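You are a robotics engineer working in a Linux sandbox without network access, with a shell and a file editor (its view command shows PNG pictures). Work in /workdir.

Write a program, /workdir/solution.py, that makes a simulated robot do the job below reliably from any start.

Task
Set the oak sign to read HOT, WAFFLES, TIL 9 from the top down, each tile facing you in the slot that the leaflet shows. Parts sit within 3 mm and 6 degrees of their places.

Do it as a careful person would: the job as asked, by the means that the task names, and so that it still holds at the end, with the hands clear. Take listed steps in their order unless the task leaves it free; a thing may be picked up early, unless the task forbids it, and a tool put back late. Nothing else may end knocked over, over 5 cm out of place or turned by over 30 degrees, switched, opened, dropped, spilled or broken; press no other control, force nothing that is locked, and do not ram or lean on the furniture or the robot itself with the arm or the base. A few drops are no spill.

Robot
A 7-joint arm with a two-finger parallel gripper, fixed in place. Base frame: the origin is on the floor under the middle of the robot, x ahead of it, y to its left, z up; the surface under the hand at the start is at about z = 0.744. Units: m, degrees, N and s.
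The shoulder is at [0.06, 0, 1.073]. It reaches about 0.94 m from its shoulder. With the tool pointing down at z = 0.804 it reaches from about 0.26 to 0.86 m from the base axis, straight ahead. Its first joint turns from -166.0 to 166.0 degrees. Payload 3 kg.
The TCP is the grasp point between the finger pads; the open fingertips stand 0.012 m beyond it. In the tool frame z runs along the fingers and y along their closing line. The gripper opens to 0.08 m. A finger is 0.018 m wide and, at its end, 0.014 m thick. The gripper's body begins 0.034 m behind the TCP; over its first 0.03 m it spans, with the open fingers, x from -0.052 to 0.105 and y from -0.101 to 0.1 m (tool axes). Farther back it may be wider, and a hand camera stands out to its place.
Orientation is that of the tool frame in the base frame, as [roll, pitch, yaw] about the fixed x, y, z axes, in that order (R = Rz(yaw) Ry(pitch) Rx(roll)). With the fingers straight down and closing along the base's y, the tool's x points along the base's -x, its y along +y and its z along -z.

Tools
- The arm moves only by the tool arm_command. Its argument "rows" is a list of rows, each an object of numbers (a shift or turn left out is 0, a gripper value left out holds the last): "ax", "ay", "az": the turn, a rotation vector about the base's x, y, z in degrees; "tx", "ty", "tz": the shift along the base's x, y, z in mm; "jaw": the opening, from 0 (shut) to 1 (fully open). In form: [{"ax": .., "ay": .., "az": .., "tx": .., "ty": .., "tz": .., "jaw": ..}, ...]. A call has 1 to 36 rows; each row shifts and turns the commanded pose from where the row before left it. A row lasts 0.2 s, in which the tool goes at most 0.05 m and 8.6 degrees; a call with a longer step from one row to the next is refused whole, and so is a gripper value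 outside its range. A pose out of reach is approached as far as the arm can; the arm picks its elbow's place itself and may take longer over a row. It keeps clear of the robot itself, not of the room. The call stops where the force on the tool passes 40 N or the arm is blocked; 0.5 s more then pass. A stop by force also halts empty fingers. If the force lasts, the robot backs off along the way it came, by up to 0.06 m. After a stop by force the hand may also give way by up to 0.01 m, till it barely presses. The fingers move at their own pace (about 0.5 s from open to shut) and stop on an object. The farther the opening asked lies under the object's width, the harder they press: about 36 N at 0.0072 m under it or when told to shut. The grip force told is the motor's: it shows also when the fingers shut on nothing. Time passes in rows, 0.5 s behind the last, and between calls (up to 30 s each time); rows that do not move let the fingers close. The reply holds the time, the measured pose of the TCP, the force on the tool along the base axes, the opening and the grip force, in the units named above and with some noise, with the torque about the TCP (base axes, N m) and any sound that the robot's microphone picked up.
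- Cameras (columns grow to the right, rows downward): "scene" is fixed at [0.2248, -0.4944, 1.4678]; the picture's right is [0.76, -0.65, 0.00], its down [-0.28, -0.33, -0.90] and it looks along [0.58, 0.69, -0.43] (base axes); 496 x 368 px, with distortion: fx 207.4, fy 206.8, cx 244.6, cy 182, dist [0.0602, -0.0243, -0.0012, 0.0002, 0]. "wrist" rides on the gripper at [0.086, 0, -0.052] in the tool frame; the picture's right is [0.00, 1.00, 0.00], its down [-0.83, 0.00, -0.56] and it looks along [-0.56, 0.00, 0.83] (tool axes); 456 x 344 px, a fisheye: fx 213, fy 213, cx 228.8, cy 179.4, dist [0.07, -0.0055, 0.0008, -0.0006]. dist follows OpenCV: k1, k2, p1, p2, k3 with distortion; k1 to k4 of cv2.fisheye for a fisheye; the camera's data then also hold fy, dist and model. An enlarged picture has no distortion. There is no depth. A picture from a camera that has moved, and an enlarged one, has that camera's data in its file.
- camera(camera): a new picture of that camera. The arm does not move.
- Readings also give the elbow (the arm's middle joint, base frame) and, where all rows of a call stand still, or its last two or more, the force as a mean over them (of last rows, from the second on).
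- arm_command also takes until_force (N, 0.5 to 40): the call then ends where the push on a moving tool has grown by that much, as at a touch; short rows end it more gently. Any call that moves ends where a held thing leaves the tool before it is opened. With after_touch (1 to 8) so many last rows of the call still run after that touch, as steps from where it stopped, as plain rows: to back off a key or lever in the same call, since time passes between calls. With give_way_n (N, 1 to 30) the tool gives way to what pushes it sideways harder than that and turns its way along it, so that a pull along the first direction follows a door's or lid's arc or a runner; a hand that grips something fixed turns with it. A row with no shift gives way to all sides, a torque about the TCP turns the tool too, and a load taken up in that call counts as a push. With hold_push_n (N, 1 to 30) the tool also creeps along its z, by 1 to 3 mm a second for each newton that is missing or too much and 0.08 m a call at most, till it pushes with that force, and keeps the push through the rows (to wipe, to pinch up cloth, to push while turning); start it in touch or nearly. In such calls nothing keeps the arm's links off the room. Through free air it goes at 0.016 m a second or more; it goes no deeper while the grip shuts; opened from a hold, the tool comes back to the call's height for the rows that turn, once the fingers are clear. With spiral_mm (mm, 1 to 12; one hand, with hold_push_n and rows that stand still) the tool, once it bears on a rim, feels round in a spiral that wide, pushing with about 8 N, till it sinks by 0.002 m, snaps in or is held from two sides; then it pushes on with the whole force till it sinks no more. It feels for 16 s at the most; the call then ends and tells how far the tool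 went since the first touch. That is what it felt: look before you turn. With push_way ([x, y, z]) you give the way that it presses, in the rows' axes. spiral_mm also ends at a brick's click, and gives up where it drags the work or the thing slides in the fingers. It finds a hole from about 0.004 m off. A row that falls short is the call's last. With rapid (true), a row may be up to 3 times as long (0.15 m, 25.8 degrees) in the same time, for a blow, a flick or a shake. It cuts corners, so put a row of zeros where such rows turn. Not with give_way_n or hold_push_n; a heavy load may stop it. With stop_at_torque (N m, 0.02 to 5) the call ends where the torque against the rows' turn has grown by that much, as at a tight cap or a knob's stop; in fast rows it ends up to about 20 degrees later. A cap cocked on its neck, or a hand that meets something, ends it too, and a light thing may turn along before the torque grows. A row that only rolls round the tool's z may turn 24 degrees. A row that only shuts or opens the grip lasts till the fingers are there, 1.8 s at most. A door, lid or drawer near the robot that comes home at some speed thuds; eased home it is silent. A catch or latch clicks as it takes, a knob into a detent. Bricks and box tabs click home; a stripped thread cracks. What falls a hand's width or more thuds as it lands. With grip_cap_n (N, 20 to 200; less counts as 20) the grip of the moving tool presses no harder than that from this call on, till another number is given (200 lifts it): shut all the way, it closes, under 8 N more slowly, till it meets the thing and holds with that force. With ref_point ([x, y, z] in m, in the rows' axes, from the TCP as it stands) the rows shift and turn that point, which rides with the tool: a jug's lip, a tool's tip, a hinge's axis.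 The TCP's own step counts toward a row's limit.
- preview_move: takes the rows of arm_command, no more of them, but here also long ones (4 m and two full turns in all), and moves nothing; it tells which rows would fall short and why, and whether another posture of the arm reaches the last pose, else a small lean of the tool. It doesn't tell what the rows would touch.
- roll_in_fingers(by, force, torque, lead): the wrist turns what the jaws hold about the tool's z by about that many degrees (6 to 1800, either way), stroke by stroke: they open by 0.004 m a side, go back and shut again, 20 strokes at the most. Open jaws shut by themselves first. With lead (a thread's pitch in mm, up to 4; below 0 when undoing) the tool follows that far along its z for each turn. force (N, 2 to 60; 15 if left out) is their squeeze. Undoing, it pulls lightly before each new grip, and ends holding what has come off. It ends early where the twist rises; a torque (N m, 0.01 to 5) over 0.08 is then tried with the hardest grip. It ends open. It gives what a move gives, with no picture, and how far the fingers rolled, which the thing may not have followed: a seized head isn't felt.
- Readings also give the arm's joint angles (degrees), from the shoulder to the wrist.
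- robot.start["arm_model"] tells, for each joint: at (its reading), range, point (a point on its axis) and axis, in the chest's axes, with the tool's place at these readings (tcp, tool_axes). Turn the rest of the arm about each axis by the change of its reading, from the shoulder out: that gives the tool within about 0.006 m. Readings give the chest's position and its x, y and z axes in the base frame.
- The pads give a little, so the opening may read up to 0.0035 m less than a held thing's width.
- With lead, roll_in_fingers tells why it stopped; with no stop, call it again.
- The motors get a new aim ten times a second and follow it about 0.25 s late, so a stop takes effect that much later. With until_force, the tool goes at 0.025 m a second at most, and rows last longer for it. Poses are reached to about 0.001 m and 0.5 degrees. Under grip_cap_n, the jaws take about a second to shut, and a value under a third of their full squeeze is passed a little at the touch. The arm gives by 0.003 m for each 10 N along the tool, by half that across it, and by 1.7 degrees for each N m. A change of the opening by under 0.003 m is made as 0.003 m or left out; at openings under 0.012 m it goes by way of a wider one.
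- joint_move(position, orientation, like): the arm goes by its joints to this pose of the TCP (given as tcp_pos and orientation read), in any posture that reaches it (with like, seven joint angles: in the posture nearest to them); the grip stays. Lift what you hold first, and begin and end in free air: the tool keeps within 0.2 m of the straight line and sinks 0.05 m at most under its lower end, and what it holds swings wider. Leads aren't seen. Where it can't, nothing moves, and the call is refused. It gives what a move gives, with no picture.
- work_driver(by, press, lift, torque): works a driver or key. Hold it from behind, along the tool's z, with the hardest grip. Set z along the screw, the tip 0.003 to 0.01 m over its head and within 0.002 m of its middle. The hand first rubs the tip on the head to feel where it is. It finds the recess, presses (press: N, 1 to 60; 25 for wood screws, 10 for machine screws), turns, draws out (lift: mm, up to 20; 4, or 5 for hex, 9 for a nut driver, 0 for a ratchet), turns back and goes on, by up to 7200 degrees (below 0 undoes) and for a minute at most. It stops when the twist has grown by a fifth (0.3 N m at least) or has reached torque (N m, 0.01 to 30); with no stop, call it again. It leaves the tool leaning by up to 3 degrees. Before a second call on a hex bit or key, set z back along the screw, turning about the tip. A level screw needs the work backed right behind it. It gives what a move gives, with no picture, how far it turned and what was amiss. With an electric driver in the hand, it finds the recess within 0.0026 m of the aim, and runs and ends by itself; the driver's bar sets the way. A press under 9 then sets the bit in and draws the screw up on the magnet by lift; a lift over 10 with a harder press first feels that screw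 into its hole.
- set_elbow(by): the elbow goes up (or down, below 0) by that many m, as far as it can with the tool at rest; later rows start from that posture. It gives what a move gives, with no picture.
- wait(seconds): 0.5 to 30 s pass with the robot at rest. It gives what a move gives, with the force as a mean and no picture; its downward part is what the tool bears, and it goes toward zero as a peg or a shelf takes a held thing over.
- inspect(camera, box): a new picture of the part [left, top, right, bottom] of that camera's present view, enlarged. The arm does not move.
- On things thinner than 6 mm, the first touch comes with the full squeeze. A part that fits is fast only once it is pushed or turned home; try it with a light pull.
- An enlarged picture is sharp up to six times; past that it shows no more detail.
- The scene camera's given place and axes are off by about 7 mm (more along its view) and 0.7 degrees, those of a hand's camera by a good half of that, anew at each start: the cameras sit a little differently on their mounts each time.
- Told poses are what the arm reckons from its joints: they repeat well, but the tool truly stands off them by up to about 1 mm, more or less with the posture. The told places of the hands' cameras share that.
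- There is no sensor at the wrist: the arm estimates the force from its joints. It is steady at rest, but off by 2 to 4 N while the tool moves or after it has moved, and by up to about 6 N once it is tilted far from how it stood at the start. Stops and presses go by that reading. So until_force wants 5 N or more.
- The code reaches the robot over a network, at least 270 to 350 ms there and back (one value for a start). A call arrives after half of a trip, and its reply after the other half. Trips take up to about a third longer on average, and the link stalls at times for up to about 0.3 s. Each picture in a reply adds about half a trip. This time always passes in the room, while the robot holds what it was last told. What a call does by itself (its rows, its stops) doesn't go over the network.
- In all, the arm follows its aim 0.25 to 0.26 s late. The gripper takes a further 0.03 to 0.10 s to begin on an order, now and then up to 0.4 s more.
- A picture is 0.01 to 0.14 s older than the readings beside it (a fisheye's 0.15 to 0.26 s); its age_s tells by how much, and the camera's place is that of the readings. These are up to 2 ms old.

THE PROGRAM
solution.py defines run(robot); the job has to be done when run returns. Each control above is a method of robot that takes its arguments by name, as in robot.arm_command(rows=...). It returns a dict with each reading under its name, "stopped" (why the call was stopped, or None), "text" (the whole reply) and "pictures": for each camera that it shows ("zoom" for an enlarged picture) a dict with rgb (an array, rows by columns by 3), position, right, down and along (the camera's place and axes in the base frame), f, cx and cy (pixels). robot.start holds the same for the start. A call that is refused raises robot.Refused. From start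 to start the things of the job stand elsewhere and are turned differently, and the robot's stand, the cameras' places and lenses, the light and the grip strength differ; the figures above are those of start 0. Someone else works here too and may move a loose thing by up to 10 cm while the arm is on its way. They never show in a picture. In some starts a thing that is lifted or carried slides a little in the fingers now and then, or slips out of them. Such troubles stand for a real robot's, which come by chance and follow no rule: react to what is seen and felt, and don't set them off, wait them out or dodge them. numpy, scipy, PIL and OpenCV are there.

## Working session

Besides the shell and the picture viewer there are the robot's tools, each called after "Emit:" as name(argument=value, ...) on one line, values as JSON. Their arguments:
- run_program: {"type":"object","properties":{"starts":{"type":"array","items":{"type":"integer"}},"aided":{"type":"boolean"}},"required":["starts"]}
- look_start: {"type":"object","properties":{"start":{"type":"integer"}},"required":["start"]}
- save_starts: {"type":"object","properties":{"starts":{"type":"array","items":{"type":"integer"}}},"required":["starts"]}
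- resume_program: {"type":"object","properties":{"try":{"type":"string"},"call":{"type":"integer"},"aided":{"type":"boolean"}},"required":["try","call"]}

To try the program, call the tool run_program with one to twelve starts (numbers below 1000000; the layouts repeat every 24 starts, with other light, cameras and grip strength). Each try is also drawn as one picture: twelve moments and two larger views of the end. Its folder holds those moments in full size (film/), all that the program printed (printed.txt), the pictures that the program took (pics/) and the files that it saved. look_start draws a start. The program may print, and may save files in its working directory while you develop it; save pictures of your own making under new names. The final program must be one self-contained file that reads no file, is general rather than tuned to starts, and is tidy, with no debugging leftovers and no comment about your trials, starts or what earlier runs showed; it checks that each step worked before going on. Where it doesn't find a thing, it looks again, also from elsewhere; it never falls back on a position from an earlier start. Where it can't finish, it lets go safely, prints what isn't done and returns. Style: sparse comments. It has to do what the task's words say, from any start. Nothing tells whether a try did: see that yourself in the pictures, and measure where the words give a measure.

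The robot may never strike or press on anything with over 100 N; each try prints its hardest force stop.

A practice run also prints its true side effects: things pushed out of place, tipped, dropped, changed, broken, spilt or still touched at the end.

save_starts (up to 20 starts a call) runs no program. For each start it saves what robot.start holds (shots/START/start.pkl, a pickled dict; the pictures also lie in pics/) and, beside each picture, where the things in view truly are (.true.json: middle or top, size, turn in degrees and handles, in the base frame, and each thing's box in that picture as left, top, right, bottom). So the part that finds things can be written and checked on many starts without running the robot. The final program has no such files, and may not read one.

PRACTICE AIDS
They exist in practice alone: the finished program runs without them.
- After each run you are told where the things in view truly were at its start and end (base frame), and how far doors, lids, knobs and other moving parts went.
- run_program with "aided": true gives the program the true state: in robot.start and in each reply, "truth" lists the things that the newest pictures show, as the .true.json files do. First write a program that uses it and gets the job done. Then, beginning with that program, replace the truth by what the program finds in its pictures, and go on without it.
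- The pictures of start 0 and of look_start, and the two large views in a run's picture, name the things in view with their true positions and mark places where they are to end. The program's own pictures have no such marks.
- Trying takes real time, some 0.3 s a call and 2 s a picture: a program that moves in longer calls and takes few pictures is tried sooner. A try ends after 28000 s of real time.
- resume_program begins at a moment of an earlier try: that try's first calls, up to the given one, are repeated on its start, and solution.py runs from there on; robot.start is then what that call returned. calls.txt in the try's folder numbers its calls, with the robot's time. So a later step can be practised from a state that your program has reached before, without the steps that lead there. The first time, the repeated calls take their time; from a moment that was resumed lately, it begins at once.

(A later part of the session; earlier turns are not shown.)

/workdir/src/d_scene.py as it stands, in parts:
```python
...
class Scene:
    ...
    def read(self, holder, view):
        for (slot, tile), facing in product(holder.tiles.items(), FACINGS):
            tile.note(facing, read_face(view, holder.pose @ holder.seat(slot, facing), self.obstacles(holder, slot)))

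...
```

```bash
cd /workdir && cat > meas.py <<'E'
import sys,numpy as np
# line: start sx sy sz syaw then 14 x (x y z yaw) in mm, order a e f f h i l l o s t t w 9
W={'H':[(0,2)],'O':[(0,3)],'T':[(0,4),(2,1)],'W':[(1,0)],'A':[(1,1)],'F':[(1,2),(1,3)],'L':[(1,4),(2,3)],'E':[(1,5)],'S':[(1,6)],'I':[(2,2)],'9':[(2,5)]}
for l in sys.stdin:
    v=list(map(float,l.split())); S=np.array(v[1:4]); a=np.radians(v[4]); R=np.array([[np.cos(a),-np.sin(a),0],[np.sin(a),np.cos(a),0],[0,0,1]])
    T=np.reshape(v[5:],(14,4)); e=[min(np.linalg.norm((t[:3]-S)@R-[44*(c-3),38-50*r,69.5-42*r]) for r,c in W[ch]) for ch,t in zip('AEFFHILLOSTTW9',T)]
    print(int(v[0]),f'max {max(e):.1f} mm, {abs((T[:,3]-v[4]+180)%360-180).max():.0f} deg')
E
python meas.py <<'E'
600001 316 494 795 -92 307 582 822 -92 301 406 822 -92 305 538 822 -92 304 494 822 -92 355 537 864 -92 256 540 780 -92 302 450 822 -92 254 496 780 -92 354 492 864 -91 300 362 822 -92 257 584 780 -92 352 448 864 -92 308 626 822 -92 251 408 780 -92
600027 560 501 791 106 595 420 818 106 548 590 818 106 572 505 818 106 584 463 818 106 536 449 860 106 632 476 776 106 560 547 818 106 620 519 776 106 524 491 860 106 536 632 818 106 644 434 776 106 512 533 860 106 607 378 818 106 597 603 776 106
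600053 409 336 797 73 394 249 825 72 446 417 825 73 407 290 825 72 420 333 825 73 360 306 867 72 455 276 783 73 434 375 825 73 468 318 783 73 373 348 867 73 459 459 825 73 442 234 783 73 386 389 867 73 381 207 825 73 494 402 783 73
600079 526 520 782 42 469 453 810 42 600 570 810 42 501 482 810 42 535 511 810 42 468 520 852 42 535 445 768 42 567 540 810 42 568 474 768 42 501 549 852 42 633 599 810 42 502 415 768 42 534 578 852 42 436 423 810 42 633 533 768 42
600105 411 390 790 170 499 387 818 170 326 417 818 170 456 394 818 170 413 402 818 170 447 345 860 170 464 444 776 170 369 410 818 170 422 452 776 170 404 353 860 170 283 424 818 170 361 360 860 169 508 436 776 170 543 379 818 170 335 466 776 170
600131 585 460 797 -21 498 482 824 -22 662 417 824 -21 580 449 824 -21 540 465 824 -21 557 512 866 -21 521 419 782 -22 621 433 824 -21 562 403 782 -21 599 496 866 -21 703 401 824 -21 481 435 782 -22 639 480 866 -22 457 497 824 -21 644 371 782 -22
600157 522 325 791 -105 533 413 818 -105 487 243 818 -105 521 371 818 -105 510 328 818 -105 570 358 860 -105 473 384 776 -105 462 341 776 -105 499 286 818 -105 559 315 860 -105 476 200 818 -105 485 426 776 -105 547 273 860 -105 544 456 818 -105 439 256 776 -105
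600183 765 -115 796 176 853 -108 824 176 677 -98 824 176 766 -103 824 176 810 -106 824 176 806 -156 866 176 813 -56 782 176 769 -53 782 176 721 -100 824 176 762 -153 866 177 634 -95 824 176 856 -58 782 176 719 -150 866 176 897 -111 824 176 681 -48 782 176
600209 667 370 791 52 623 293 819 52 730 433 819 53 677 363 819 53 650 328 819 53 610 358 861 52 690 297 777 52 703 398 819 53 717 332 777 52 637 393 861 52 757 468 819 53 663 262 777 52 664 427 861 53 596 258 819 52 770 402 777 52
600235 609 453 792 -124 648 532 819 -124 549 387 819 -124 598 459 819 -124 623 496 819 -124 664 468 861 -124 582 524 777 -124 574 423 819 -124 557 487 777 -124 640 431 861 -124 524 350 819 -124 606 560 777 -124 615 396 861 -124 672 569 819 -124 508 415 777 -124
600261 224 630 794 -114 249 715 822 -114 178 554 822 -113 213 635 822 -114 231 675 822 -114 277 655 864 -114 185 695 780 -114 195 594 822 -114 167 654 780 -113 259 614 864 -114 160 513 822 -114 203 735 780 -114 241 574 864 -114 267 756 822 -114 132 574 780 -113
600287 800 -25 800 5 714 -45 828 5 889 -28 828 5 801 -37 828 6 758 -42 828 6 753 8 870 5 763 -92 786 5 845 -33 828 5 807 -87 786 5 796 12 870 5 932 -24 828 5 719 -96 786 5 840 16 870 6 670 -50 828 5 894 -79 786 6
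E
for s in 600027 600053 600287; do echo == $s; grep -v "   mv\|  fit\|joint_move\|set_elbow\|fit_slip\|read_tiles\|best_fit" runs/032_start$s/out.txt | grep -v "^\[[0-9]*\] pick \|-> True  " | cut -c1-170; grep "passed its limit" runs/032_start$s/out.txt | cut -c1-200; done
```

```text
600001 max 1.0 mm, 1 deg
600027 max 1.8 mm, 0 deg
600053 max 1.3 mm, 1 deg
600079 max 1.3 mm, 0 deg
600105 max 1.3 mm, 1 deg
600131 max 1.8 mm, 1 deg
600157 max 1.0 mm, 0 deg
600183 max 1.8 mm, 1 deg
600209 max 1.6 mm, 1 deg
600235 max 1.4 mm, 0 deg
600261 max 1.5 mm, 1 deg
600287 max 2.1 mm, 1 deg
== 600027
[8] fit_leaflet (145.9,492.3,738.3,127.9) 0.89 1.6s
[14] fit_mount [ 85.9   4.6 -52.2] (570.8,517.6,739.3,104.7) 0.98 3.9s
[14] fit_leaflet (145.0,489.1,739.3,127.9) 0.94 0.7s
[39] find_again AGAIN stand (544.3,470.8,739.3,104.0) home (570.8,517.6,739.3,104.7) 0.8s
[39] slide SLIDE stand grip [-66.  50. 100.] goal (546.8,469.6,739.3,104.7) got (544.3,470.8,739.3,104.0) 1.0s
[49] find_again AGAIN rack (315.4,673.1,738.6,159.1) home (300.4,706.3,739.0,157.6) 0.5s
[49] slide SLIDE rack grip [ 0.  0. 57.] goal (316.0,673.8,739.3,157.6) got (315.4,673.1,738.6,159.1) 0.6s
[71] TROUBLE in insert a tile slipped out of the fingers
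[77] dark_spots LOOSE [[668.5 249.9 771.1] [576.5 293.9 752.3]] 0.1s
[84] find_tile LOOSE [662.1 247.8 761.6] normal [ 0. -0. 10.] up [-8.9  4.5  0. ] 0.90 1.8s
[84] loose_grasp LOOSE at [-0.  10.  29.5] closing [ 0. -0. 10.] polar [  22.4    0.7    0.8 -139.1    0.     0. ] open 71 0.3s
[95] put_down LAID [433.8 177.1 743.3] normal [-0. -0. 10.] up [ 6.4 -7.7 -0. ] polar [25.3  0.4  0.8 14.6 -0.  -0. ] 0.3s
[102] find_tile LOOSE [433.9 177.  742.8] normal [ -0.   0. -10.] up [ 6.4 -7.7 -0. ] 0.92 1.5s
[102] loose_grasp LOOSE at [ -0.  -12.8  46. ] closing [10. -0.  0.] polar [ 23.1   0.4   0.8 -73.3  25.9   7.8] open 50 0.2s
[112] put_down LAID [408.7 174.9 770.2] normal [-9.8  1.7 -0. ] up [-0.  0. 10.] polar [  25.6    0.4    0.9 -215.6   36.4   51.1] 0.4s
[119] find_tile LOOSE [408.  175.1 768.8] normal [-9.8  1.9  0. ] up [ 0. -0. 10.] 0.87 1.4s
[119] loose_grasp LOOSE at [-0.  0. 51.] closing [ 0. 10.  0.] polar [  26.7    0.4    0.8 -127.5    0.     0. ] open 22 0.3s
[125] TROUBLE in insert a tile slipped out of the fingers
[134] dark_spots LOOSE [[277.4 112.2 752.3] [501.4 304.2 752.3] [197.4 180.2 752.3] [545.4 280.2 752.3] [485.4 360.2 752.3]] 0.2s
[141] find_tile LOOSE [487.2 324.3 761.1] normal [7.8 2.  5.9] up [-2.5  9.7 -0.1] 0.39 1.6s
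[147] find_tile LOOSE [580.5 303.6 772.5] normal [ 2.6 -9.7 -0.3] up [ 0.2 -0.3 10. ] 0.33 1.7s
[154] find_tile LOOSE [471.5 387.3 754.5] normal [-6.8 -1.3 -7.2] up [-3.3  9.3  1.5] 0.37 1.8s
[163] dark_spots LOOSE [[189.4 184.2 752.3] [497.4 304.2 752.3] [121.4 316.2 752.3] [409.4 276.2 752.3] [157.4 -59.8 752.3]] 1.2s
[169] find_tile LOOSE [482.4 356.  760.2] normal [8.5 2.2 4.9] up [ 1.8 -9.8  1.1] 0.33 3.1s
[177] find_tile LOOSE [112.4 262.2 751.2] normal [-6.4 -7.1 -2.7] up [ 7.  -6.9  1.7] 0.41 1.5s
[183] find_tile LOOSE [410.4 301.5 742.8] normal [  0.  -0. -10.] up [-1. 10. -0.] 0.92 1.4s
[183] loose_grasp LOOSE at [  0.  -11.9  29.5] closing [-0.  0. 10.] polar [  40.7    0.5    0.8 -215.2    8.6   12.3] open 71 0.2s
[193] put_down LAID [407.8 174.8 743.1] normal [ -0.   0. -10.] up [ 9.9  1.7 -0. ] polar [  26.7    0.4    0.8 -286.8   14.5   -4.3] 0.3s
[199] find_tile LOOSE [407.9 175.4 742.8] normal [ -0.   0. -10.] up [ 9.8  1.7 -0. ] 0.91 1.4s
[199] loose_grasp LOOSE at [ -0.  -12.8  46. ] closing [10. -0. -0.] polar [ 26.1   0.4   0.8 -16.    7.4  26. ] open 50 0.2s
[210] put_down LAID [410.4 174.9 769.1] normal [-9.9  1.7 -0. ] up [-0.  0. 10.] polar [  25.4    0.4    0.9 -215.4   36.4   51.3] 0.4s
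[217] find_tile LOOSE [409.7 175.2 768.8] normal [ 9.8 -1.8 -0. ] up [ 0. -0. 10.] 0.87 1.4s
[217] loose_grasp LOOSE at [ 1.7  0.  50.9] closing [ 0. 10.  0.] polar [  26.4    0.4    0.8 -306.9    6.4   -4.8] open 22 0.3s
[454] find_again AGAIN rack (299.7,706.5,738.8,156.9) home (300.4,706.3,739.0,157.6) 0.3s
[454] slide SLIDE rack grip [ 0. 70. 57.] goal (300.4,706.3,739.0,157.6) got (299.7,706.5,738.8,156.9) 0.4s
[465] find_again AGAIN stand (561.1,501.0,739.1,105.1) home (570.8,517.6,739.3,104.7) 1.0s
[465] slide SLIDE stand grip [-125.   50.  100.] goal (570.8,517.6,739.3,104.7) got (561.1,501.0,739.1,105.1) 1.1s
[470] END real 826 cpu 74
[461]    mv slide<arrange<<genexpr> 15 t=985.4 err [ -9.8 -16.1  -5.1] [-0.3 -0.1  0.5] F [-2.0, -2.3, -0.2] w 0.05 J [ 46  30  -9 114   7  37 -72] STOP stopped in row 12: the force on the tool passed
== 600053
[8] fit_leaflet (841.1,515.9,737.7,-45.3) 0.93 1.6s
[14] fit_mount [ 93.7  -0.6 -58.1] (408.9,335.9,744.6,72.5) 0.98 3.8s
[14] fit_leaflet (839.9,507.2,744.6,-46.0) 0.95 0.7s
[29] find_again AGAIN rack (331.6,632.1,743.6,147.2) home (288.0,735.4,743.9,147.6) 0.5s
[29] slide SLIDE rack grip [ 0.  0. 57.] goal (331.9,632.4,744.5,147.6) got (331.6,632.1,743.6,147.2) 0.7s
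[98] NOTE ['heard: thud']
[98] TROUBLE in insert a tile slipped out of the fingers
[104] dark_spots LOOSE [[391.4 534.8 757.6] [547.4 614.8 757.6] [455.4 506.8 757.6]] 0.1s
[111] find_tile LOOSE [375.3 538.5 743.6] normal [-8.4  5.4  0.7] up [ 5.4  8.4 -0. ] 0.32 1.6s
[117] find_tile LOOSE [553.9 612.6 763.4] normal [-1.8 -9.8 -0. ] up [-9.8  1.8 -0. ] 0.82 1.4s
[117] loose_grasp LOOSE at [-8. -0. 34.] closing [ 0. 10. -0.] polar [ 51.4   0.8   0.8 -61.6 -34.3 -18.5] open 19 0.4s
[132]   stands_in [ 0.3 -0.1 -0.1] [ 0.1  0.3 -0.1] 1.00 n=90
[190] TROUBLE in insert a tile slipped out of the fingers
[196] dark_spots LOOSE [[535.8 446.8 757.6] [383.8 534.8 757.6] [211.8 218.8 757.6] [435.8 622.8 757.6]] 0.1s
[203] find_tile LOOSE [542.4 447.4 759.7] normal [ 3.8 -1.2  9.2] up [ 9.1 -1.3 -4. ] 0.86 1.5s
[203] loose_grasp LOOSE at [ 0.3  4.6 33. ] closing [-10.   0.   0.] polar [ 42.5   0.7   0.8 -52.1   2.2  -2.8] open 50 0.7s
[212] TROUBLE in put_down a tile slipped out of the fingers
[218] dark_spots LOOSE [[647.1  32.8 757.6] [623.1 116.8 757.6] [579.1 140.8 757.6] [479.1 260.8 757.6]] 0.1s
[226] find_tile LOOSE [646.1  27.4 748.1] normal [  0.  -0. -10.] up [ -0.1 -10.    0. ] 0.93 1.4s
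[226] loose_grasp LOOSE at [ -0.  -12.8  46. ] closing [10. -0.  0.] polar [  1.1   0.6   0.8 -91.6  27.   -0.8] open 50 0.2s
[237] put_down LAID [635.4  25.2 774.7] normal [-6.4  7.7 -0. ] up [-0. -0. 10.] polar [   1.5    0.6    0.9 -231.6   49.7   39.4] 0.8s
[244] find_tile LOOSE [616.   48.1 748.1] normal [  0.  -0. -10.] up [-6.4  7.7 -0. ] 0.90 1.5s
[244] loose_grasp LOOSE at [  0.  -10.   29.5] closing [-0.  0. 10.] polar [   4.9    0.6    0.8 -145.3   -0.    -0. ] open 71 0.2s
[255] put_down LAID [210.2 372.3 751.8] normal [  0.  -0. -10.] up [ 0. 10. -0.] polar [  68.1    0.4    0.9 -248.3   -0.3   -0.1] 0.8s
[261] find_tile LOOSE [209.5 372.6 748.1] normal [  0.  -0. -10.] up [ 0.1 10.  -0. ] 0.92 1.7s
[261] loose_grasp LOOSE at [  0.  -12.8  46. ] closing [10.  0.  0.] polar [69.   0.4  0.8 20.7 -9.5 25.3] open 50 0.2s
[272] put_down LAID [210.5 400.9 774.7] normal [-3.4 -9.4  0. ] up [-0.  0. 10.] polar [  69.4    0.4    0.9 -179.3   -0.8   62.7] 0.9s
[279] find_tile LOOSE [210.3 400.8 774.1] normal [3.3 9.4 0. ] up [-0. -0. 10.] 0.86 1.4s
[279] loose_grasp LOOSE at [ 0.  0. 51.] closing [ -0. -10.   0.] polar [ 69.4   0.4   0.8 -88.8  -0.   -0. ] open 22 0.4s
[334] TROUBLE in insert a tile slipped out of the fingers
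[340] dark_spots LOOSE [[770.2 152.6 757.6]] 0.1s
[347] find_tile LOOSE [772.1 137.3 748.1] normal [ -0.  -0. -10.] up [-3.  -9.5  0. ] 0.90 1.5s
[347] loose_grasp LOOSE at [ -0.  -10.   29.5] closing [-0.  0. 10.] polar [ 10.9   0.7   0.8 -28.4  -0.    0. ] open 71 0.2s
[356] put_down LAID [210.1 372.6 748.9] normal [  0.   0. -10.] up [ 0. 10.  0.] polar [  68.1    0.4    0.8 -248.2   -0.    -0.1] 0.7s
[362] find_tile LOOSE [210.6 372.8 748.1] normal [ -0.  -0. -10.] up [ 0. 10. -0.] 0.92 1.6s
[362] loose_grasp LOOSE at [ -0.  -12.8  46. ] closing [10. -0. -0.] polar [68.8  0.4  0.8 20.9 -9.6 25.2] open 50 0.2s
[372] put_down LAID [209.7 400.3 774.6] normal [-3.4 -9.4  0. ] up [ 0.  0. 10.] polar [  69.5    0.4    0.9 -179.5   -0.6   63. ] 0.9s
[379] find_tile LOOSE [210.3 400.7 774.1] normal [ 3.4  9.4 -0. ] up [-0.  0. 10.] 0.86 1.4s
[379] loose_grasp LOOSE at [-0.  0. 51.] closing [  0. -10.   0.] polar [ 69.4   0.4   0.8 -89.5  -0.    0. ] open 22 0.4s
[394]   stands_in [ 0.5 -0.  -0.1] [0.5 0.2 0. ] 1.00 n=134
[440] find_again AGAIN rack (287.5,736.3,743.6,147.2) home (288.0,735.4,743.9,147.6) 0.3s
[440] slide SLIDE rack grip [-54.3  70.   56.9] goal (288.0,735.4,743.9,147.6) got (287.5,736.3,743.6,147.2) 0.4s
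[496] END real 915 cpu 70
== 600287
[8] fit_leaflet (370.1,246.7,734.6,89.9) 0.88 1.6s
[14] fit_mount [ 95.1  -6.7 -58.1] (816.7,-24.4,748.2,5.1) 0.96 4.1s
[14] fit_leaflet (387.1,230.9,748.2,90.2) 0.93 0.8s
[35] find_again AGAIN stand (755.6,-11.3,748.0,4.5) home (816.7,-24.4,748.2,5.1) 0.8s
[35] slide SLIDE stand grip [-125.   50.  100.] goal (732.7,-12.4,748.2,5.1) got (755.6,-11.3,748.0,4.5) 0.9s
[183] NOTE ['heard: thud']
[183] TROUBLE in insert a tile slipped out of the fingers
[189] dark_spots LOOSE [[ 626.7 -178.   761.2] [ 578.7  -46.   761.2]] 0.1s
[197] find_tile LOOSE [ 627.2 -163.4  762.5] normal [0.2 3.9 9.2] up [ 0.5  9.2 -3.9] 0.80 1.7s
[197] loose_grasp LOOSE at [-0.   4.6 33.1] closing [10. -0. -0.] polar [-15.6   0.6   0.8 -77.7   0.   -0. ] open 50 0.5s
[207] put_down LAID [ 485.9 -249.   761.7] normal [-1.2 -3.2  9.4] up [-3.2 -8.8 -3.4] polar [ -30.9    0.5    0.9 -259.1   -2.6   -0.5] 0.3s
[214] find_tile LOOSE [ 485.7 -248.5  751.7] normal [ -0.  -0. -10.] up [-3.4 -9.4  0. ] 0.92 1.5s
[214] loose_grasp LOOSE at [  0.  -12.8  46. ] closing [10.  0.  0.] polar [-32.2   0.5   0.8 -77.7  26.4   5.7] open 50 0.2s
[223] put_down LAID [ 484.7 -226.1  777.9] normal [-0. 10.  0.] up [-0. -0. 10.] polar [ -29.3    0.5    0.9 -240.7   55.    30.9] 0.3s
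[230] find_tile LOOSE [ 484.5 -226.   777.7] normal [  0.1 -10.   -0. ] up [ 0. -0. 10.] 0.88 1.5s
[230] loose_grasp LOOSE at [ 0.  0. 51.] closing [ -0. -10.   0.] polar [ -28.     0.5    0.8 -151.6    0.     0. ] open 22 0.4s
[236] NOTE ['heard: thud']
[236] TROUBLE in insert a tile slipped out of the fingers
[243] dark_spots LOOSE [[ 571.1 -299.1  780. ] [ 575.1  -39.1  761.2]] 0.1s
[250] find_tile LOOSE [ 571.1 -304.9  785.8] normal [10.  -0.8  0. ] up [ -0.8 -10.   -0. ] 0.79 1.7s
[250] loose_grasp LOOSE at [-8.  0. 34.] closing [ 0. 10.  0.] polar [ -31.2    0.6    0.8 -243.6   34.9   17.4] open 19 0.5s
[259] put_down LAID [431.3 -75.2 767.4] normal [ 7.6  6.4 -0.9] up [ 6.4 -7.7 -0. ] polar [ -11.8    0.4    0.9 -220.1   20.9   33.3] 1.7s
[266] find_tile LOOSE [429.8 -76.3 767. ] normal [-7.7 -6.4  0. ] up [ 6.4 -7.7 -0. ] 0.81 1.6s
[266] loose_grasp LOOSE at [ 8.  0. 34.] closing [  0. -10.   0.] polar [ -12.1    0.4    0.8 -218.    24.    30.7] open 19 0.3s
[275] put_down LAID [431.1 -75.2 767.4] normal [-7.6 -6.4  0.8] up [ 6.4 -7.7  0. ] polar [ -11.9    0.4    0.9 -219.8   20.8   33.2] 1.2s
[282] find_tile LOOSE [430.1 -76.3 767. ] normal [ 7.7  6.4 -0. ] up [ 6.4 -7.7 -0. ] 0.82 1.5s
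[282] loose_grasp LOOSE at [-17.  -0.  34.] closing [ -0. -10.  -0.] polar [-12.1   0.4   0.8 -37.9  23.9  30.8] open 19 0.4s
[288] NOTE ['heard: thud']
[288] TROUBLE in insert a tile slipped out of the fingers
[295] dark_spots LOOSE [[ 565.2  -17.7  761.2] [ 465.2 -161.7  761.2] [ 657.2   -9.7  823.3] [ 265.2  -81.7  761.2] [ 581.2  -65.7  761.2]] 0.2s
[303] find_tile LOOSE [579.    2.  863.9] normal [ 9.9 -1.4 -0. ] up [-0.3 -2.6  9.6] 0.34 1.6s
[310] find_tile LOOSE [ 469.2 -176.8  751.7] normal [-0.  0. 10.] up [ 1.7 -9.8  0. ] 0.90 1.4s
[310] loose_grasp LOOSE at [-0.  10.  29.5] closing [  0.   0. -10.] polar [ -23.4    0.4    0.8 -146.6   -0.    -0. ] open 71 0.3s
[323] put_down LAID [ 435.9 -122.   758.5] normal [ 3.4 -0.1  9.4] up [  0.  -10.   -0.1] polar [ -17.9    0.4    0.9 -162.    -6.    19.1] 0.2s
[330] find_tile LOOSE [ 437.7 -122.2  751.7] normal [ 0.  0. 10.] up [  0.1 -10.    0. ] 0.92 1.3s
[330] loose_grasp LOOSE at [-0.  12.8 46. ] closing [-10.   0.   0.] polar [-20.2   0.4   0.8 -69.5  25.3   9.5] open 50 0.2s
[339] put_down LAID [ 460.3 -175.1  777.8] normal [-3.4 -9.4 -0. ] up [ 0. -0. 10.] polar [ -25.3    0.4    0.9 -264.8   62.7    5.8] 0.4s
[346] find_tile LOOSE [ 470.5 -145.7  751.7] normal [  0.   0. -10.] up [3.4 9.4 0. ] 0.91 1.3s
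[346] loose_grasp LOOSE at [  0.  -10.   29.5] closing [-0.  0. 10.] polar [ -19.5    0.4    0.8 -180.3    0.    -0. ] open 71 0.3s
[353] TROUBLE in put_down a tile slipped out of the fingers
[360] dark_spots LOOSE [[ 563.9  -19.3  761.2] [ 455.9 -123.3  761.2] [ 195.9  -91.3  761.2] [ 263.9  -83.3  761.2] [ 575.9  -71.3  761.2]] 0.1s
[367] find_tile LOOSE [580.1  15.3 880.8] normal [10.  -0.9  0.3] up [ 0.6  3.2 -9.4] 0.12 1.6s
[374] find_tile LOOSE [ 446.7 -135.   751.7] normal [  0.  -0. -10.] up [-7.5 -6.6 -0. ] 0.89 1.4s
[374] loose_grasp LOOSE at [ -0.  -11.9  46. ] closing [10.  0.  0.] polar [ -21.3    0.4    0.8 -117.2   13.3   -6.9] open 50 0.2s
[383] put_down LAID [ 459.9 -175.1  777.7] normal [3.4 9.4 0.1] up [-0. -0. 10.] polar [ -25.2    0.4    0.9 -264.9   74.8    6.7] 0.4s
[390] find_tile LOOSE [ 460.  -174.9  777.7] normal [3.3 9.4 0. ] up [-0. -0. 10.] 0.86 1.4s
[390] loose_grasp LOOSE at [ 0.  0. 51.] closing [ -0. -10.   0.] polar [-23.6   0.4   0.8   4.1   0.   -0. ] open 22 0.3s
[533] find_again AGAIN stand (800.1,-24.8,747.8,5.6) home (816.7,-24.4,748.2,5.1) 6.0s
[533] slide SLIDE stand grip [-125.   50.  100.] goal (816.7,-24.4,748.2,5.1) got (800.1,-24.8,747.8,5.6) 6.1s
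[535]   stands_in [ 0.4 -0.3 -0. ] [0.4 0.7 1. ] 0.80 n=104
[536] END real 1025 cpu 83
```

```bash
cd /workdir && sed -n '/^\[23[0-9]\]/p;/^\[26[5-9]\]/p;/^\[27[0-4]\]/p' runs/032_start600053/out.txt | cut -c1-210; echo; sed -n '/^\[33[4-9]\]/p;/^\[34[01]\]/p' runs/032_start600287/out.txt | cut -c1-210
python - <<'E'
import glob,re
for f in sorted(glob.glob('/workdir/runs/02[2-9]*/out.txt')+glob.glob('/workdir/runs/03*/out.txt')):
    L=open(f).read().split('\n')
    for i,l in enumerate(L):
        if 'LAID' in l and re.search(r'up \[.* 10\. ?\]',l):
            nx=next((m for m in L[i:] if 'find_tile' in m),'')
            up=bool(re.search(r'up \[.* 10\. ?\]',nx))
            sd=[m for m in L[i-5:i] if 'set_down' in m]
            print(f[14:30],l[:6],'ok  ' if up else 'FELL',l.split('polar')[1][:48],len(sd),sd[-1].split('err')[1].split(' w ')[0] if sd else '')
E
```

```text
[230]    mv move<take<pick_up 7 t=528.6 err [-0.6  0.6 -0.1] [-0.3  0.2 -0.1] F [0.3, 0.8, 0.7] w 0.0499 J [ -25   41   22  114   24   32 -118] 
[231]    mv grip<take<pick_up 1 t=529.9 err [-0.5  0.4  0.1] [-0.2  0.1 -0.1] F [0.3, 0.9, 0.7] w 0.0367 J [ -25   41   22  114   24   32 -118] 
[232]    mv move<rise<pick_up 4 t=531.6 err [-0.2 -0.   0.2] [-0.1  0.1 -0.1] F [2.1, 1.0, -1.1] w 0.0367 J [ -26   36   22  116   24   36 -116] 
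[233]    mv move<travel<go 26 t=538.5 err [ 0.1 -0.1  0.1] [ 0.1 -0.2  0.4] F [2.1, 2.6, -2.1] w 0.0367 J [-12  59   1  71  34 104  30] 
[234]    mv set_down<release<put_down 15 t=542.7 err [0.3 0.1 0.1] [ 0.  -0.2 -0.1] F [-1.2, 0.6, -0.2] w 0.0367 J [-12  62   1  70  34 102  29] STOP stopped in row 15: the force on the tool changed by as much 
[235]    mv set_down<release<put_down 1 t=543.8 err [0.3 0.2 0.1] [ 0.  -0.2 -0.1] F [-1.2, 0.7, -0.4] w 0.0367 J [-12  62   1  70  34 102  29] 
[236]    mv grip<let_go<release 1 t=545.1 err [-0.4  0.2  0.1] [ 0.1  0.4 -0.1] F [0.3, 1.9, -2.1] w 0.0526 J [-12  62   1  69  34 103  29] 
[237]    mv move<rise<let_go 5 t=547.0 err [-0.6  0.3 -0.9] [-0.   0.3 -0.1] F [0.5, 2.2, -1.1] w 0.0526 J [-13  52   2  74  35 107  32] 
[237] put_down LAID [635.4  25.2 774.7] normal [-6.4  7.7 -0. ] up [-0. -0. 10.] polar [   1.5    0.6    0.9 -231.6   49.7   39.4] 0.8s
[238]    mv move<travel<go 1 t=548.1 err [-0.1  0.4 -0. ] [ 0.1  0.2 -0. ] F [0.2, 1.0, 0.4] w 0.0526 J [-13  52   2  74  35 107  32] 
[239]    mv move<travel<go 15 t=552.0 err [ 0. -0.  0.] [0.1 0.2 0.1] F [1.5, 2.2, 1.7] w 0.0796 J [ 15  22 -19 122  12  38  82] 
[265]    mv move<take<pick_up 7 t=618.5 err [-0.3 -0.  -0.3] [-0.2 -0.1 -0.1] F [1.9, 1.4, 1.3] w 0.0496 J [  69   27    2  132  -13   47 -187] 
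[266]    mv grip<take<pick_up 1 t=620.3 err [-0.2 -0.  -0.1] [-0.1 -0.1 -0.1] F [1.9, 1.4, 1.2] w 0.037 J [  69   27    2  132  -13   47 -187] 
[267]    mv move<rise<pick_up 4 t=622.0 err [-0.2 -0.1  0.3] [ 0.  -0.  -0.1] F [2.2, 2.2, -0.7] w 0.037 J [  70   21    2  134  -11   52 -189] 
[268]    mv move<travel<go 31 t=630.1 err [ 0.2  0.4 -0.1] [-0.1  0.5  0.1] F [0.4, 1.7, 2.4] w 0.037 J [ 92  48 -26  96  12 103 -13] 
[269]    set_elbow raise_elbow<travel<go 0 t=631.5 err [ 0.4  0.1 -0.2] [-0.1  0.3 -0.3] F [2.9, 3.0, -0.5] w 0.037 J [ 88  47 -21  96  10 103 -10] 
[270]    mv set_down<release<put_down 15 t=635.4 err [0.4 1.  0. ] [-0.2 -0.   0.3] F [0.6, 3.2, 3.6] w 0.037 J [ 87  50 -20  95  10 100 -10] 
[271]    mv grip<let_go<release 1 t=636.8 err [ 0.5  0.6 -0.6] [ 0.4 -0.1  0.2] F [1.5, 2.1, 1.6] w 0.0529 J [ 87  50 -20  96  10 100 -10] 
[272]    mv move<rise<let_go 5 t=638.7 err [-0.1 -0.6 -0. ] [ 0.1 -0.2  0.1] F [2.0, 2.7, 0.4] w 0.0529 J [ 87  39 -20  99   7 107  -9] 
[272] put_down LAID [210.5 400.9 774.7] normal [-3.4 -9.4  0. ] up [-0.  0. 10.] polar [  69.4    0.4    0.9 -179.3   -0.8   62.7] 0.9s
[273]    mv move<travel<go 1 t=639.9 err [ 0.2 -0.  -0.7] [-0.  -0.   0.1] F [2.1, 3.6, 0.2] w 0.0529 J [ 87  40 -20  98   7 107  -9] 
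[274]    mv move<travel<go 14 t=643.7 err [ 0.9 -0.3  0.1] [ 0.2  0.  -0.2] F [2.0, 0.0, 0.5] w 0.08 J [ 93  10 -23 140   8  31  -5] 

[334]    mv grip<take<pick_up 1 t=809.9 err [-0.2 -0.1  0.1] [ 0.1 -0.1 -0.1] F [-0.2, 0.0, 2.6] w 0.037 J [ -24   22   -1  142   45   37 -157] 
[335]    mv move<rise<pick_up 4 t=811.6 err [-0.   0.4  0.5] [-0.1 -0.  -0. ] F [-0.8, -0.8, -0.3] w 0.037 J [ -23   15   -3  144   40   40 -152] 
[336]    mv move<travel<go 31 t=819.2 err [ 0.1 -0.3  0.1] [ 0.2  0.1 -0. ] F [0.6, 0.2, -0.8] w 0.037 J [-28  29 -17 129  63  80  18] 
[337]    mv set_down<release<put_down 15 t=823.0 err [ 0.3 -0.1 -0.5] [ 0.1  0.  -0.1] F [0.0, -1.3, -0.5] w 0.037 J [-29  34 -16 127  64  80  16] 
[338]    mv grip<let_go<release 1 t=824.1 err [ 0.2  0.1 -0.3] [ 0.1  0.  -0.1] F [-0.1, -1.4, -0.3] w 0.0532 J [-29  34 -16 127  64  80  16] 
[339]    mv move<rise<let_go 5 t=825.9 err [-0.3 -0.  -0. ] [-0.   0.1  0. ] F [-0.7, 0.8, 0.0] w 0.0532 J [-27  20 -19 132  59  82  24] 
[339] put_down LAID [ 460.3 -175.1  777.8] normal [-3.4 -9.4 -0. ] up [ 0. -0. 10.] polar [ -25.3    0.4    0.9 -264.8   62.7    5.8] 0.4s
[340]    mv move<travel<go 1 t=827.0 err [-0.1 -0.  -0. ] [ 0.1 -0.  -0.1] F [-0.6, 0.8, 0.2] w 0.0532 J [-27  20 -19 132  59  82  24] 
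[341]    mv move<travel<go 14 t=830.9 err [0.5 0.4 0.1] [ 0.  -0.4  0.1] F [-2.2, 0.9, -2.0] w 0.0799 J [-10   2 -21 150   2  28  88] 
022_start0/out.t [185]  FELL  [ -17.2    0.5    0.9 -292.8   58.1  -24.4] 0.3 1  [-0.2  1.2  0.1] [ 0.2 -0.1  0.1] F [1.3, 0.7, 2.6]
022_start0/out.t [201]  ok    [ -17.6    0.5    0.9 -292.4   58.3  -24. ] 0.3 1  [ 0.3 -0.1  0.3] [0.  0.2 0.1] F [2.0, 0.8, -0.2]
022_start0/out.t [323]  ok    [ -19.6    0.5    0.9 -290.5   59.   -21.9] 0.4 1  [ 0.6 -0.4  0.3] [ 0.2  0.  -0.1] F [0.7, -0.6, 2.9]
022_start1/out.t [82] p FELL  [-19.8   0.4   0.9 -90.3 -63.2   0.3] 0.5s 1  [ 0.2 -0.5  0.8] [-0.1  0.  -0.2] F [2.1, 3.6, 0.5]
022_start1/out.t [115]  FELL  [ -21.2    0.4    0.9 -128.9  -48.8   39.2] 0.4 1  [-0.8 -0.  -0. ] [-0.  -0.5 -0.1] F [1.2, 1.2, -0.1]
022_start1/out.t [132]  ok    [-21.    0.4   0.9 -89.  -63.   -1.2] 0.3s 1  [ 0.3 -0.1 -0.1] [-0.  -0.1  0.1] F [2.4, 2.9, 0.5]
022_start1/out.t [269]  ok    [ -23.8    0.4    0.9 -146.2  -34.9   52.3] 0.3 1  [-0.1 -0.2 -0.1] [-0.1 -0.  -0. ] F [0.8, 1.3, 3.1]
022_start1/out.t [401]  FELL  [-19.3   0.5   0.9 -70.8 -59.5 -20.8] 0.4s 1  [ 0.1 -0.7 -0.1] [-0.1  0.  -0.2] F [1.4, 3.0, 2.5]
022_start1/out.t [434]  ok    [-18.1   0.5   0.9 -72.  -60.1 -19.6] 0.3s 1  [ 0.2  0.  -0.3] [0.1 0.3 0.2] F [1.4, 2.4, 2.4]
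022_start12/out. [269]  ok    [ -26.8    0.5    0.9 -263.2   62.7    7.4] 0.1 1  [ 0.  -0.1  0.1] [ 0.3 -0.1  0. ] F [1.2, -0.1, 3.1]
022_start12/out. [644]  ok    [ -27.2    0.5    0.9 -262.8   62.7    7.9] 0.1 1  [-0.9  0.7  0. ] [ 0.  -0.2  0.1] F [0.8, -0.7, 2.0]
022_start13/out. [82] p FELL  [  43.8    0.4    0.9 -133.9  -45.2   43.6] 0.5 1  [-0.1  0.   0.1] [0.2 0.1 0.2] F [-0.4, -2.6, 1.7]
022_start13/out. [114]  ok    [  44.1    0.4    0.9 -114.1  -57.4   25.7] 0.5 1  [-0.3  0.2  0.2] [-0.2  0.   0.2] F [-1.1, -0.9, 2.2]
022_start13/out. [271]  ok    [ 48.4   0.4   0.9  21.6 -15.8  39.8] 0.4s 1  [ 0.2 -0.1 -0.2] [-0.1  0.   0. ] F [-0.1, -3.3, 2.4]
022_start16/out. [132]  ok    [  35.5    0.5    0.9 -205.6   27.1   56.8] 0.3 1  [-0.1 -0.3  0.1] [0.1 0.1 0.2] F [1.7, -3.0, 0.0]
022_start16/out. [268]  ok    [ 33.4   0.5   0.9 -63.5  38.6  19.1] 0.3s 1  [ 1.3 -0.1  1. ] [-0.2  0.1 -0.3] F [1.2, -1.7, 0.0]
022_start16/out. [284]  ok    [ 40.    0.6   0.9 -90.   27.    0. ] 0.2s 1  [ 0.1  0.1 -0.4] [-0.1  0.1  0. ] F [2.4, -1.4, 0.0]
022_start16/out. [637]  ok    [  29.7    0.6    0.9 -119.5  -54.7   31.1] 0.2 1  [-0.   0.1 -0.2] [-0.1  0.   0.2] F [0.6, -0.5, -1.5]
022_start19/out. [131]  ok    [  29.     0.5    0.9 -279.    62.1   -9.9] 0.4 1  [0.6 0.2 0.9] [-0.  -0.2  0.1] F [-2.2, 6.8, 0.1]
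022_start19/out. [268]  FELL  [  27.4    0.5    0.9 -277.3   62.7   -8. ] 0.4 1  [ 0.2 -0.1 -0.6] [0.1 0.1 0.2] F [-2.1, 5.7, 0.0]
022_start19/out. [285]  ok    [  25.5    0.5    0.9 -275.6   62.6   -6.1] 0.4 1  [ 1.6 -0.3 -0.3] [-0.2 -0.1  0. ] F [-2.1, 6.3, 1.4]
022_start19/out. [533]  ok    [  23.6    0.5    0.9 -253.6   60.4   17.8] 0.4 1  [ 0.4 -0.3 -0.3] [0.2 0.2 0.3] F [-2.7, 5.1, 2.2]
022_start2/out.t [104]  ok    [ -36.3    0.5    0.9 -113.6  -57.8   25.2] 0.3 1  [0.  0.1 0.2] [-0.   0.   0.2] F [2.5, -0.2, 1.2]
022_start2/out.t [238]  ok    [ -25.2    0.5    0.9 -264.9   62.7    5.5] 0.3 1  [-0.5  0.5  0.5] [-0.2 -0.  -0.2] F [-3.0, 1.3, 2.1]
022_start2/out.t [373]  ok    [ -37.5    0.5    0.9 -172.4   -8.3   62.3] 0.3 1  [0.5 0.4 0.1] [0.2 0.  0. ] F [0.8, 1.1, 4.1]
022_start2/out.t [513]  ok    [ -39.7    0.5    0.9 -240.2   65.3   37.3] 0.4 2  [-0.1  0.3  0.2] [-0.  -0.1  0. ] F [-3.3, 0.9, 2.3]
022_start23/out. [316]  ok    [ -20.8    0.5    0.9 -229.2   47.9   41.1] 0.2 1  [ 0.  -0.2  0.5] [ 0.1 -0.2 -0.1] F [0.6, 1.2, 1.8]
022_start25/out. [234]  ok    [ 26.7   0.7   0.9 -96.9  42.8  -5.1] 0.4s 1  [0.4 0.  0.6] [ 0.1  0.2 -0.2] F [0.8, 0.2, 1.7]
022_start25/out. [2262] FELL  [ 81.8   0.5   0.9 -81.9 -75.4 -10.7] 0.4s 1  [-0.1  0.3 -0.2] [ 0.   0.1 -0.2] F [1.1, 0.3, 3.0]
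022_start25/out. [2280] ok    [  76.3    0.5    0.9 -126.2  -60.7   44.3] 0.4 2  [-0.4 -0.1 -0.4] [ 0.1 -0.1  0.3] F [2.7, 1.1, 2.9]
022_start25/out. [2691] ok    [ 80.1   0.5   0.9 -90.  -63.2  -0. ] 0.4s 1  [ 0.9  0.1 -0.3] [ 0.1 -0.2  0.2] F [0.9, 1.2, 4.5]
022_start3/out.t [361]  ok    [  31.9    0.4    0.9 -262.1   62.5    8.7] 0.4 2  [-0.2 -0.1  0.5] [ 0.2  0.1 -0.4] F [0.9, 0.5, 3.7]
022_start30/out. [676]  FELL  [  22.8    0.6    0.9 -313.1   46.1  -43.2] 0.2 2  [ 0.6 -0.1  3.5] [ 0.2 -0.1 -0.3] F [0.0, 1.1, -1.3]
022_start30/out. [710]  ok    [  23.2    0.6    0.9 -293.5   57.8  -24.9] 0.1 1  [-0.9 -0.4  0.9] [-0.2  0.3 -0.2] F [0.2, 0.3, 1.1]
022_start4/out.t [364]  ok    [ 49.3   0.6   0.9 -79.3  42.3   8. ] 0.2s 1  [0.6 0.3 0.9] [-0.  -0.1  0.1] F [2.1, 2.2, 0.0]
022_start4/out.t [381]  ok    [ 81.6   0.5   0.9 -11.4   0.1   0.1] 0.2s 1  [ 0.4  0.6 -0.3] [ 0.   0.1 -0.1] F [0.5, 0.0, 1.2]
023_start1010/ou [159]  ok    [ -37.8    0.5    0.9 -272.3   62.9   -2.6] 0.4 1  [ 0.  -0.1  0.2] [ 0.1 -0.1 -0.3] F [4.2, 3.1, 1.6]
024_start1020/ou [202]  ok    [  28.1    0.5    0.9 -238.2   63.8   39.8] 0.3 1  [-0.1  0.4  0.3] [-0.1  0.2  0.1] F [0.7, -1.3, 4.8]
025_start1020/ou [219]  ok    [  27.9    0.5    0.9 -257.9   73.3   15.6] 0.3 1  [-0.3  0.3  0.8] [-0.  -0.3 -0.1] F [-0.6, -0.8, 6.4]
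025_start1025/ou [238]  FELL  [16.7  0.4  0.9  3.4 -0.7 10. ] 0.5s 2  [0.3 0.3 3.6] [-0.3  0.2  0.1] F [1.6, -0.5, -0.1]
025_start1025/ou [254]  FELL  [  14.7    0.4    0.9 -264.5   62.8    5.8] 0.4 1  [ 0.4 -0.   0.5] [ 0.  -0.3  0.2] F [-0.5, -0.4, 2.0]
025_start1025/ou [285]  ok    [  14.8    0.4    0.9 -264.9   62.6    5.6] 0.4 1  [ 0.5  0.2 -0.5] [-0.1  0.1 -0.1] F [0.4, -1.2, -0.9]
025_start1025/ou [403]  ok    [  -1.     0.6    0.9 -228.9   47.4   41.3] 0.4 1  [-0.2 -0.5 -0.2] [ 0.1 -0.1  0.2] F [1.3, -2.5, 0.3]
025_start1028/ou [219]  ok    [   5.3    0.5    0.9 -195.3   16.7   60.6] 0.4 1  [0.8 0.  0.5] [ 0.2 -0.  -0.1] F [-0.3, 0.7, 1.9]
026_start2038/ou [192]  ok    [ -26.9    0.5    0.9 -142.9  -37.9   50.4] 0.5 1  [ 0.1  0.4 -0.6] [0.2 0.1 0.2] F [-1.8, -0.6, -0.3]
026_start7/out.t [103]  ok    [ -18.2    0.4    0.9 -132.   -47.    42. ] 0.5 2  [0.4 0.3 2. ] [-0.2 -0.  -0. ] F [-0.5, -2.1, -2.2]
027_start2043/ou [169]  ok    [  23.7    0.4    0.9 -233.6   60.1   44.3] 0.5 2  [-0.3 -0.3  3.8] [-0.   0.   0.1] F [3.6, -0.5, -1.2]
027_start2043/ou [320]  ok    [  20.3    0.4    0.9 -190.4   11.1   62.1] 0.4 1  [ 0.4 -0.1  0.2] [-0.2 -0.   0. ] F [2.5, 0.4, 2.2]
027_start2047/ou [127]  ok    [  73.6    0.5    0.9 -183.7    4.    63. ] 0.7 1  [-0.8 -0.4 -0.2] [-0.  -0.  -0.1] F [1.2, 1.0, 2.3]
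027_start2050/ou [127]  ok    [  20.3    0.5    0.9 -130.4  -57.    48.7] 0.3 1  [ 0.4  0.1 -0.1] [ 0.   0.1 -0.3] F [-0.6, -2.3, -0.3]
031_start2047/ou [190]  FELL  [  66.4    0.4    0.9 -176.5   -3.7   63. ] 0.6 1  [ 0.4 -0.6  0.1] [-0.1  0.1 -0.3] F [1.2, -0.7, 2.0]
031_start2047/ou [403]  FELL  [  66.5    0.4    0.9 -176.6   -3.7   62.8] 0.7 1  [-0.7 -0.   0.5] [ 0.2 -0.  -0.1] F [1.1, 1.2, 1.5]
031_start2057/ou [125]  ok    [   4.7    0.5    0.9 -234.7   51.6   36.5] 0.5 1  [0.1 0.3 0.4] [0.2 0.1 0. ] F [1.2, -2.1, 3.7]
031_start2057/ou [639]  ok    [   5.6    0.5    0.9 -195.5   16.9   60.8] 0.4 1  [ 0.5 -0.2  0. ] [0.  0.2 0.1] F [2.3, -0.5, 2.7]
031_start2057/ou [845]  ok    [   5.5    0.5    0.9 -195.6   16.8   60.7] 0.3 1  [ 0.  -1.   0.2] [ 0.1  0.3 -0. ] F [1.9, -1.8, 5.7]
031_start2062/ou [140]  ok    [ -40.1    0.5    0.9 -270.    63.1    0.1] 0.4 1  [ 0.5 -0.3  0.7] [ 0.3  0.  -0. ] F [-2.3, 2.0, 4.8]
031_start2062/ou [291]  FELL  [ -40.2    0.5    0.9 -269.8   62.9    0.2] 0.5 1  [-0.1  0.  -0.4] [-0.1  0.1 -0.1] F [-3.1, 3.4, 3.2]
031_start2062/ou [323]  ok    [-40.2   0.5   0.9 -89.9  43.    0.2] 0.6s 1  [ 0.6 -0.1 -0.2] [-0.   0.1 -0. ] F [-2.3, 2.0, 2.2]
031_start2062/ou [471]  ok    [ -36.     0.5    0.9 -174.    -6.5   62.6] 0.5 1  [1.4 0.8 0.1] [ 0.2 -0.   0.2] F [-4.3, 1.4, 3.1]
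031_start480130/ [347]  FELL  [ 22.4   0.6   0.9  27.5 -19.8  38.1] 0.8s 1  [ 0.2 -0.6  0.6] [-0.   0.1 -0.1] F [0.1, -2.2, -1.5]
031_start480130/ [365]  ok    [  20.3    0.5    0.9 -130.2  -48.    41.1] 0.4 1  [0.2 0.2 0.6] [ 0.1  0.4 -0.2] F [-0.9, -1.9, -0.1]
031_start480130/ [419]  ok    [  20.3    0.5    0.9 -130.4  -48.1   40.8] 0.5 1  [ 0.4 -0.   0.1] [-0.1 -0.2 -0.1] F [-0.7, -2.1, 3.2]
031_start480130/ [574]  ok    [  17.8    0.5    0.9 -127.9  -49.8   38.9] 0.6 2  [ 0.1 -0.1  3.9] [-0.1  0.1 -0.2] F [-0.6, -1.0, 1.1]
031_start480130/ [739]  ok    [  17.8    0.5    0.9 -127.8  -49.6   38.7] 0.5 1  [ 0.3 -0.1  1. ] [ 0.1  0.2 -0.3] F [-0.4, 0.3, -0.7]
032_start600027/ [112]  ok    [  25.6    0.4    0.9 -215.6   36.4   51.1] 0.4 1  [-1.3 -0.1  0.9] [-0.2 -0.1 -0. ] F [-0.6, -2.6, 0.4]
032_start600027/ [210]  ok    [  25.4    0.4    0.9 -215.4   36.4   51.3] 0.4 2  [ 0.4 -0.  -0.2] [-0.1 -0.1  0.1] F [0.0, -1.5, 1.2]
032_start600053/ [237]  FELL  [   1.5    0.6    0.9 -231.6   49.7   39.4] 0.8 2  [0.3 0.2 0.1] [ 0.  -0.2 -0.1] F [-1.2, 0.7, -0.4]
032_start600053/ [272]  ok    [  69.4    0.4    0.9 -179.3   -0.8   62.7] 0.9 1  [0.4 1.  0. ] [-0.2 -0.   0.3] F [0.6, 3.2, 3.6]
032_start600053/ [372]  ok    [  69.5    0.4    0.9 -179.5   -0.6   63. ] 0.9 1  [-0.2  0.3 -0. ] [-0.   0.2 -0.2] F [-0.2, 3.8, 2.7]
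032_start600287/ [223]  ok    [ -29.3    0.5    0.9 -240.7   55.    30.9] 0.3 1  [-0.3 -1.1 -0.3] [ 0.  -0.   0.1] F [0.9, 1.6, -0.2]
032_start600287/ [339]  FELL  [ -25.3    0.4    0.9 -264.8   62.7    5.8] 0.4 1  [ 0.3 -0.1 -0.5] [ 0.1  0.  -0.1] F [0.0, -1.3, -0.5]
032_start600287/ [383]  ok    [ -25.2    0.4    0.9 -264.9   74.8    6.7] 0.4 1  [-0.1 -0.2 -0.6] [ 0.3 -0.1  0.1] F [0.2, 2.1, 1.7]
```

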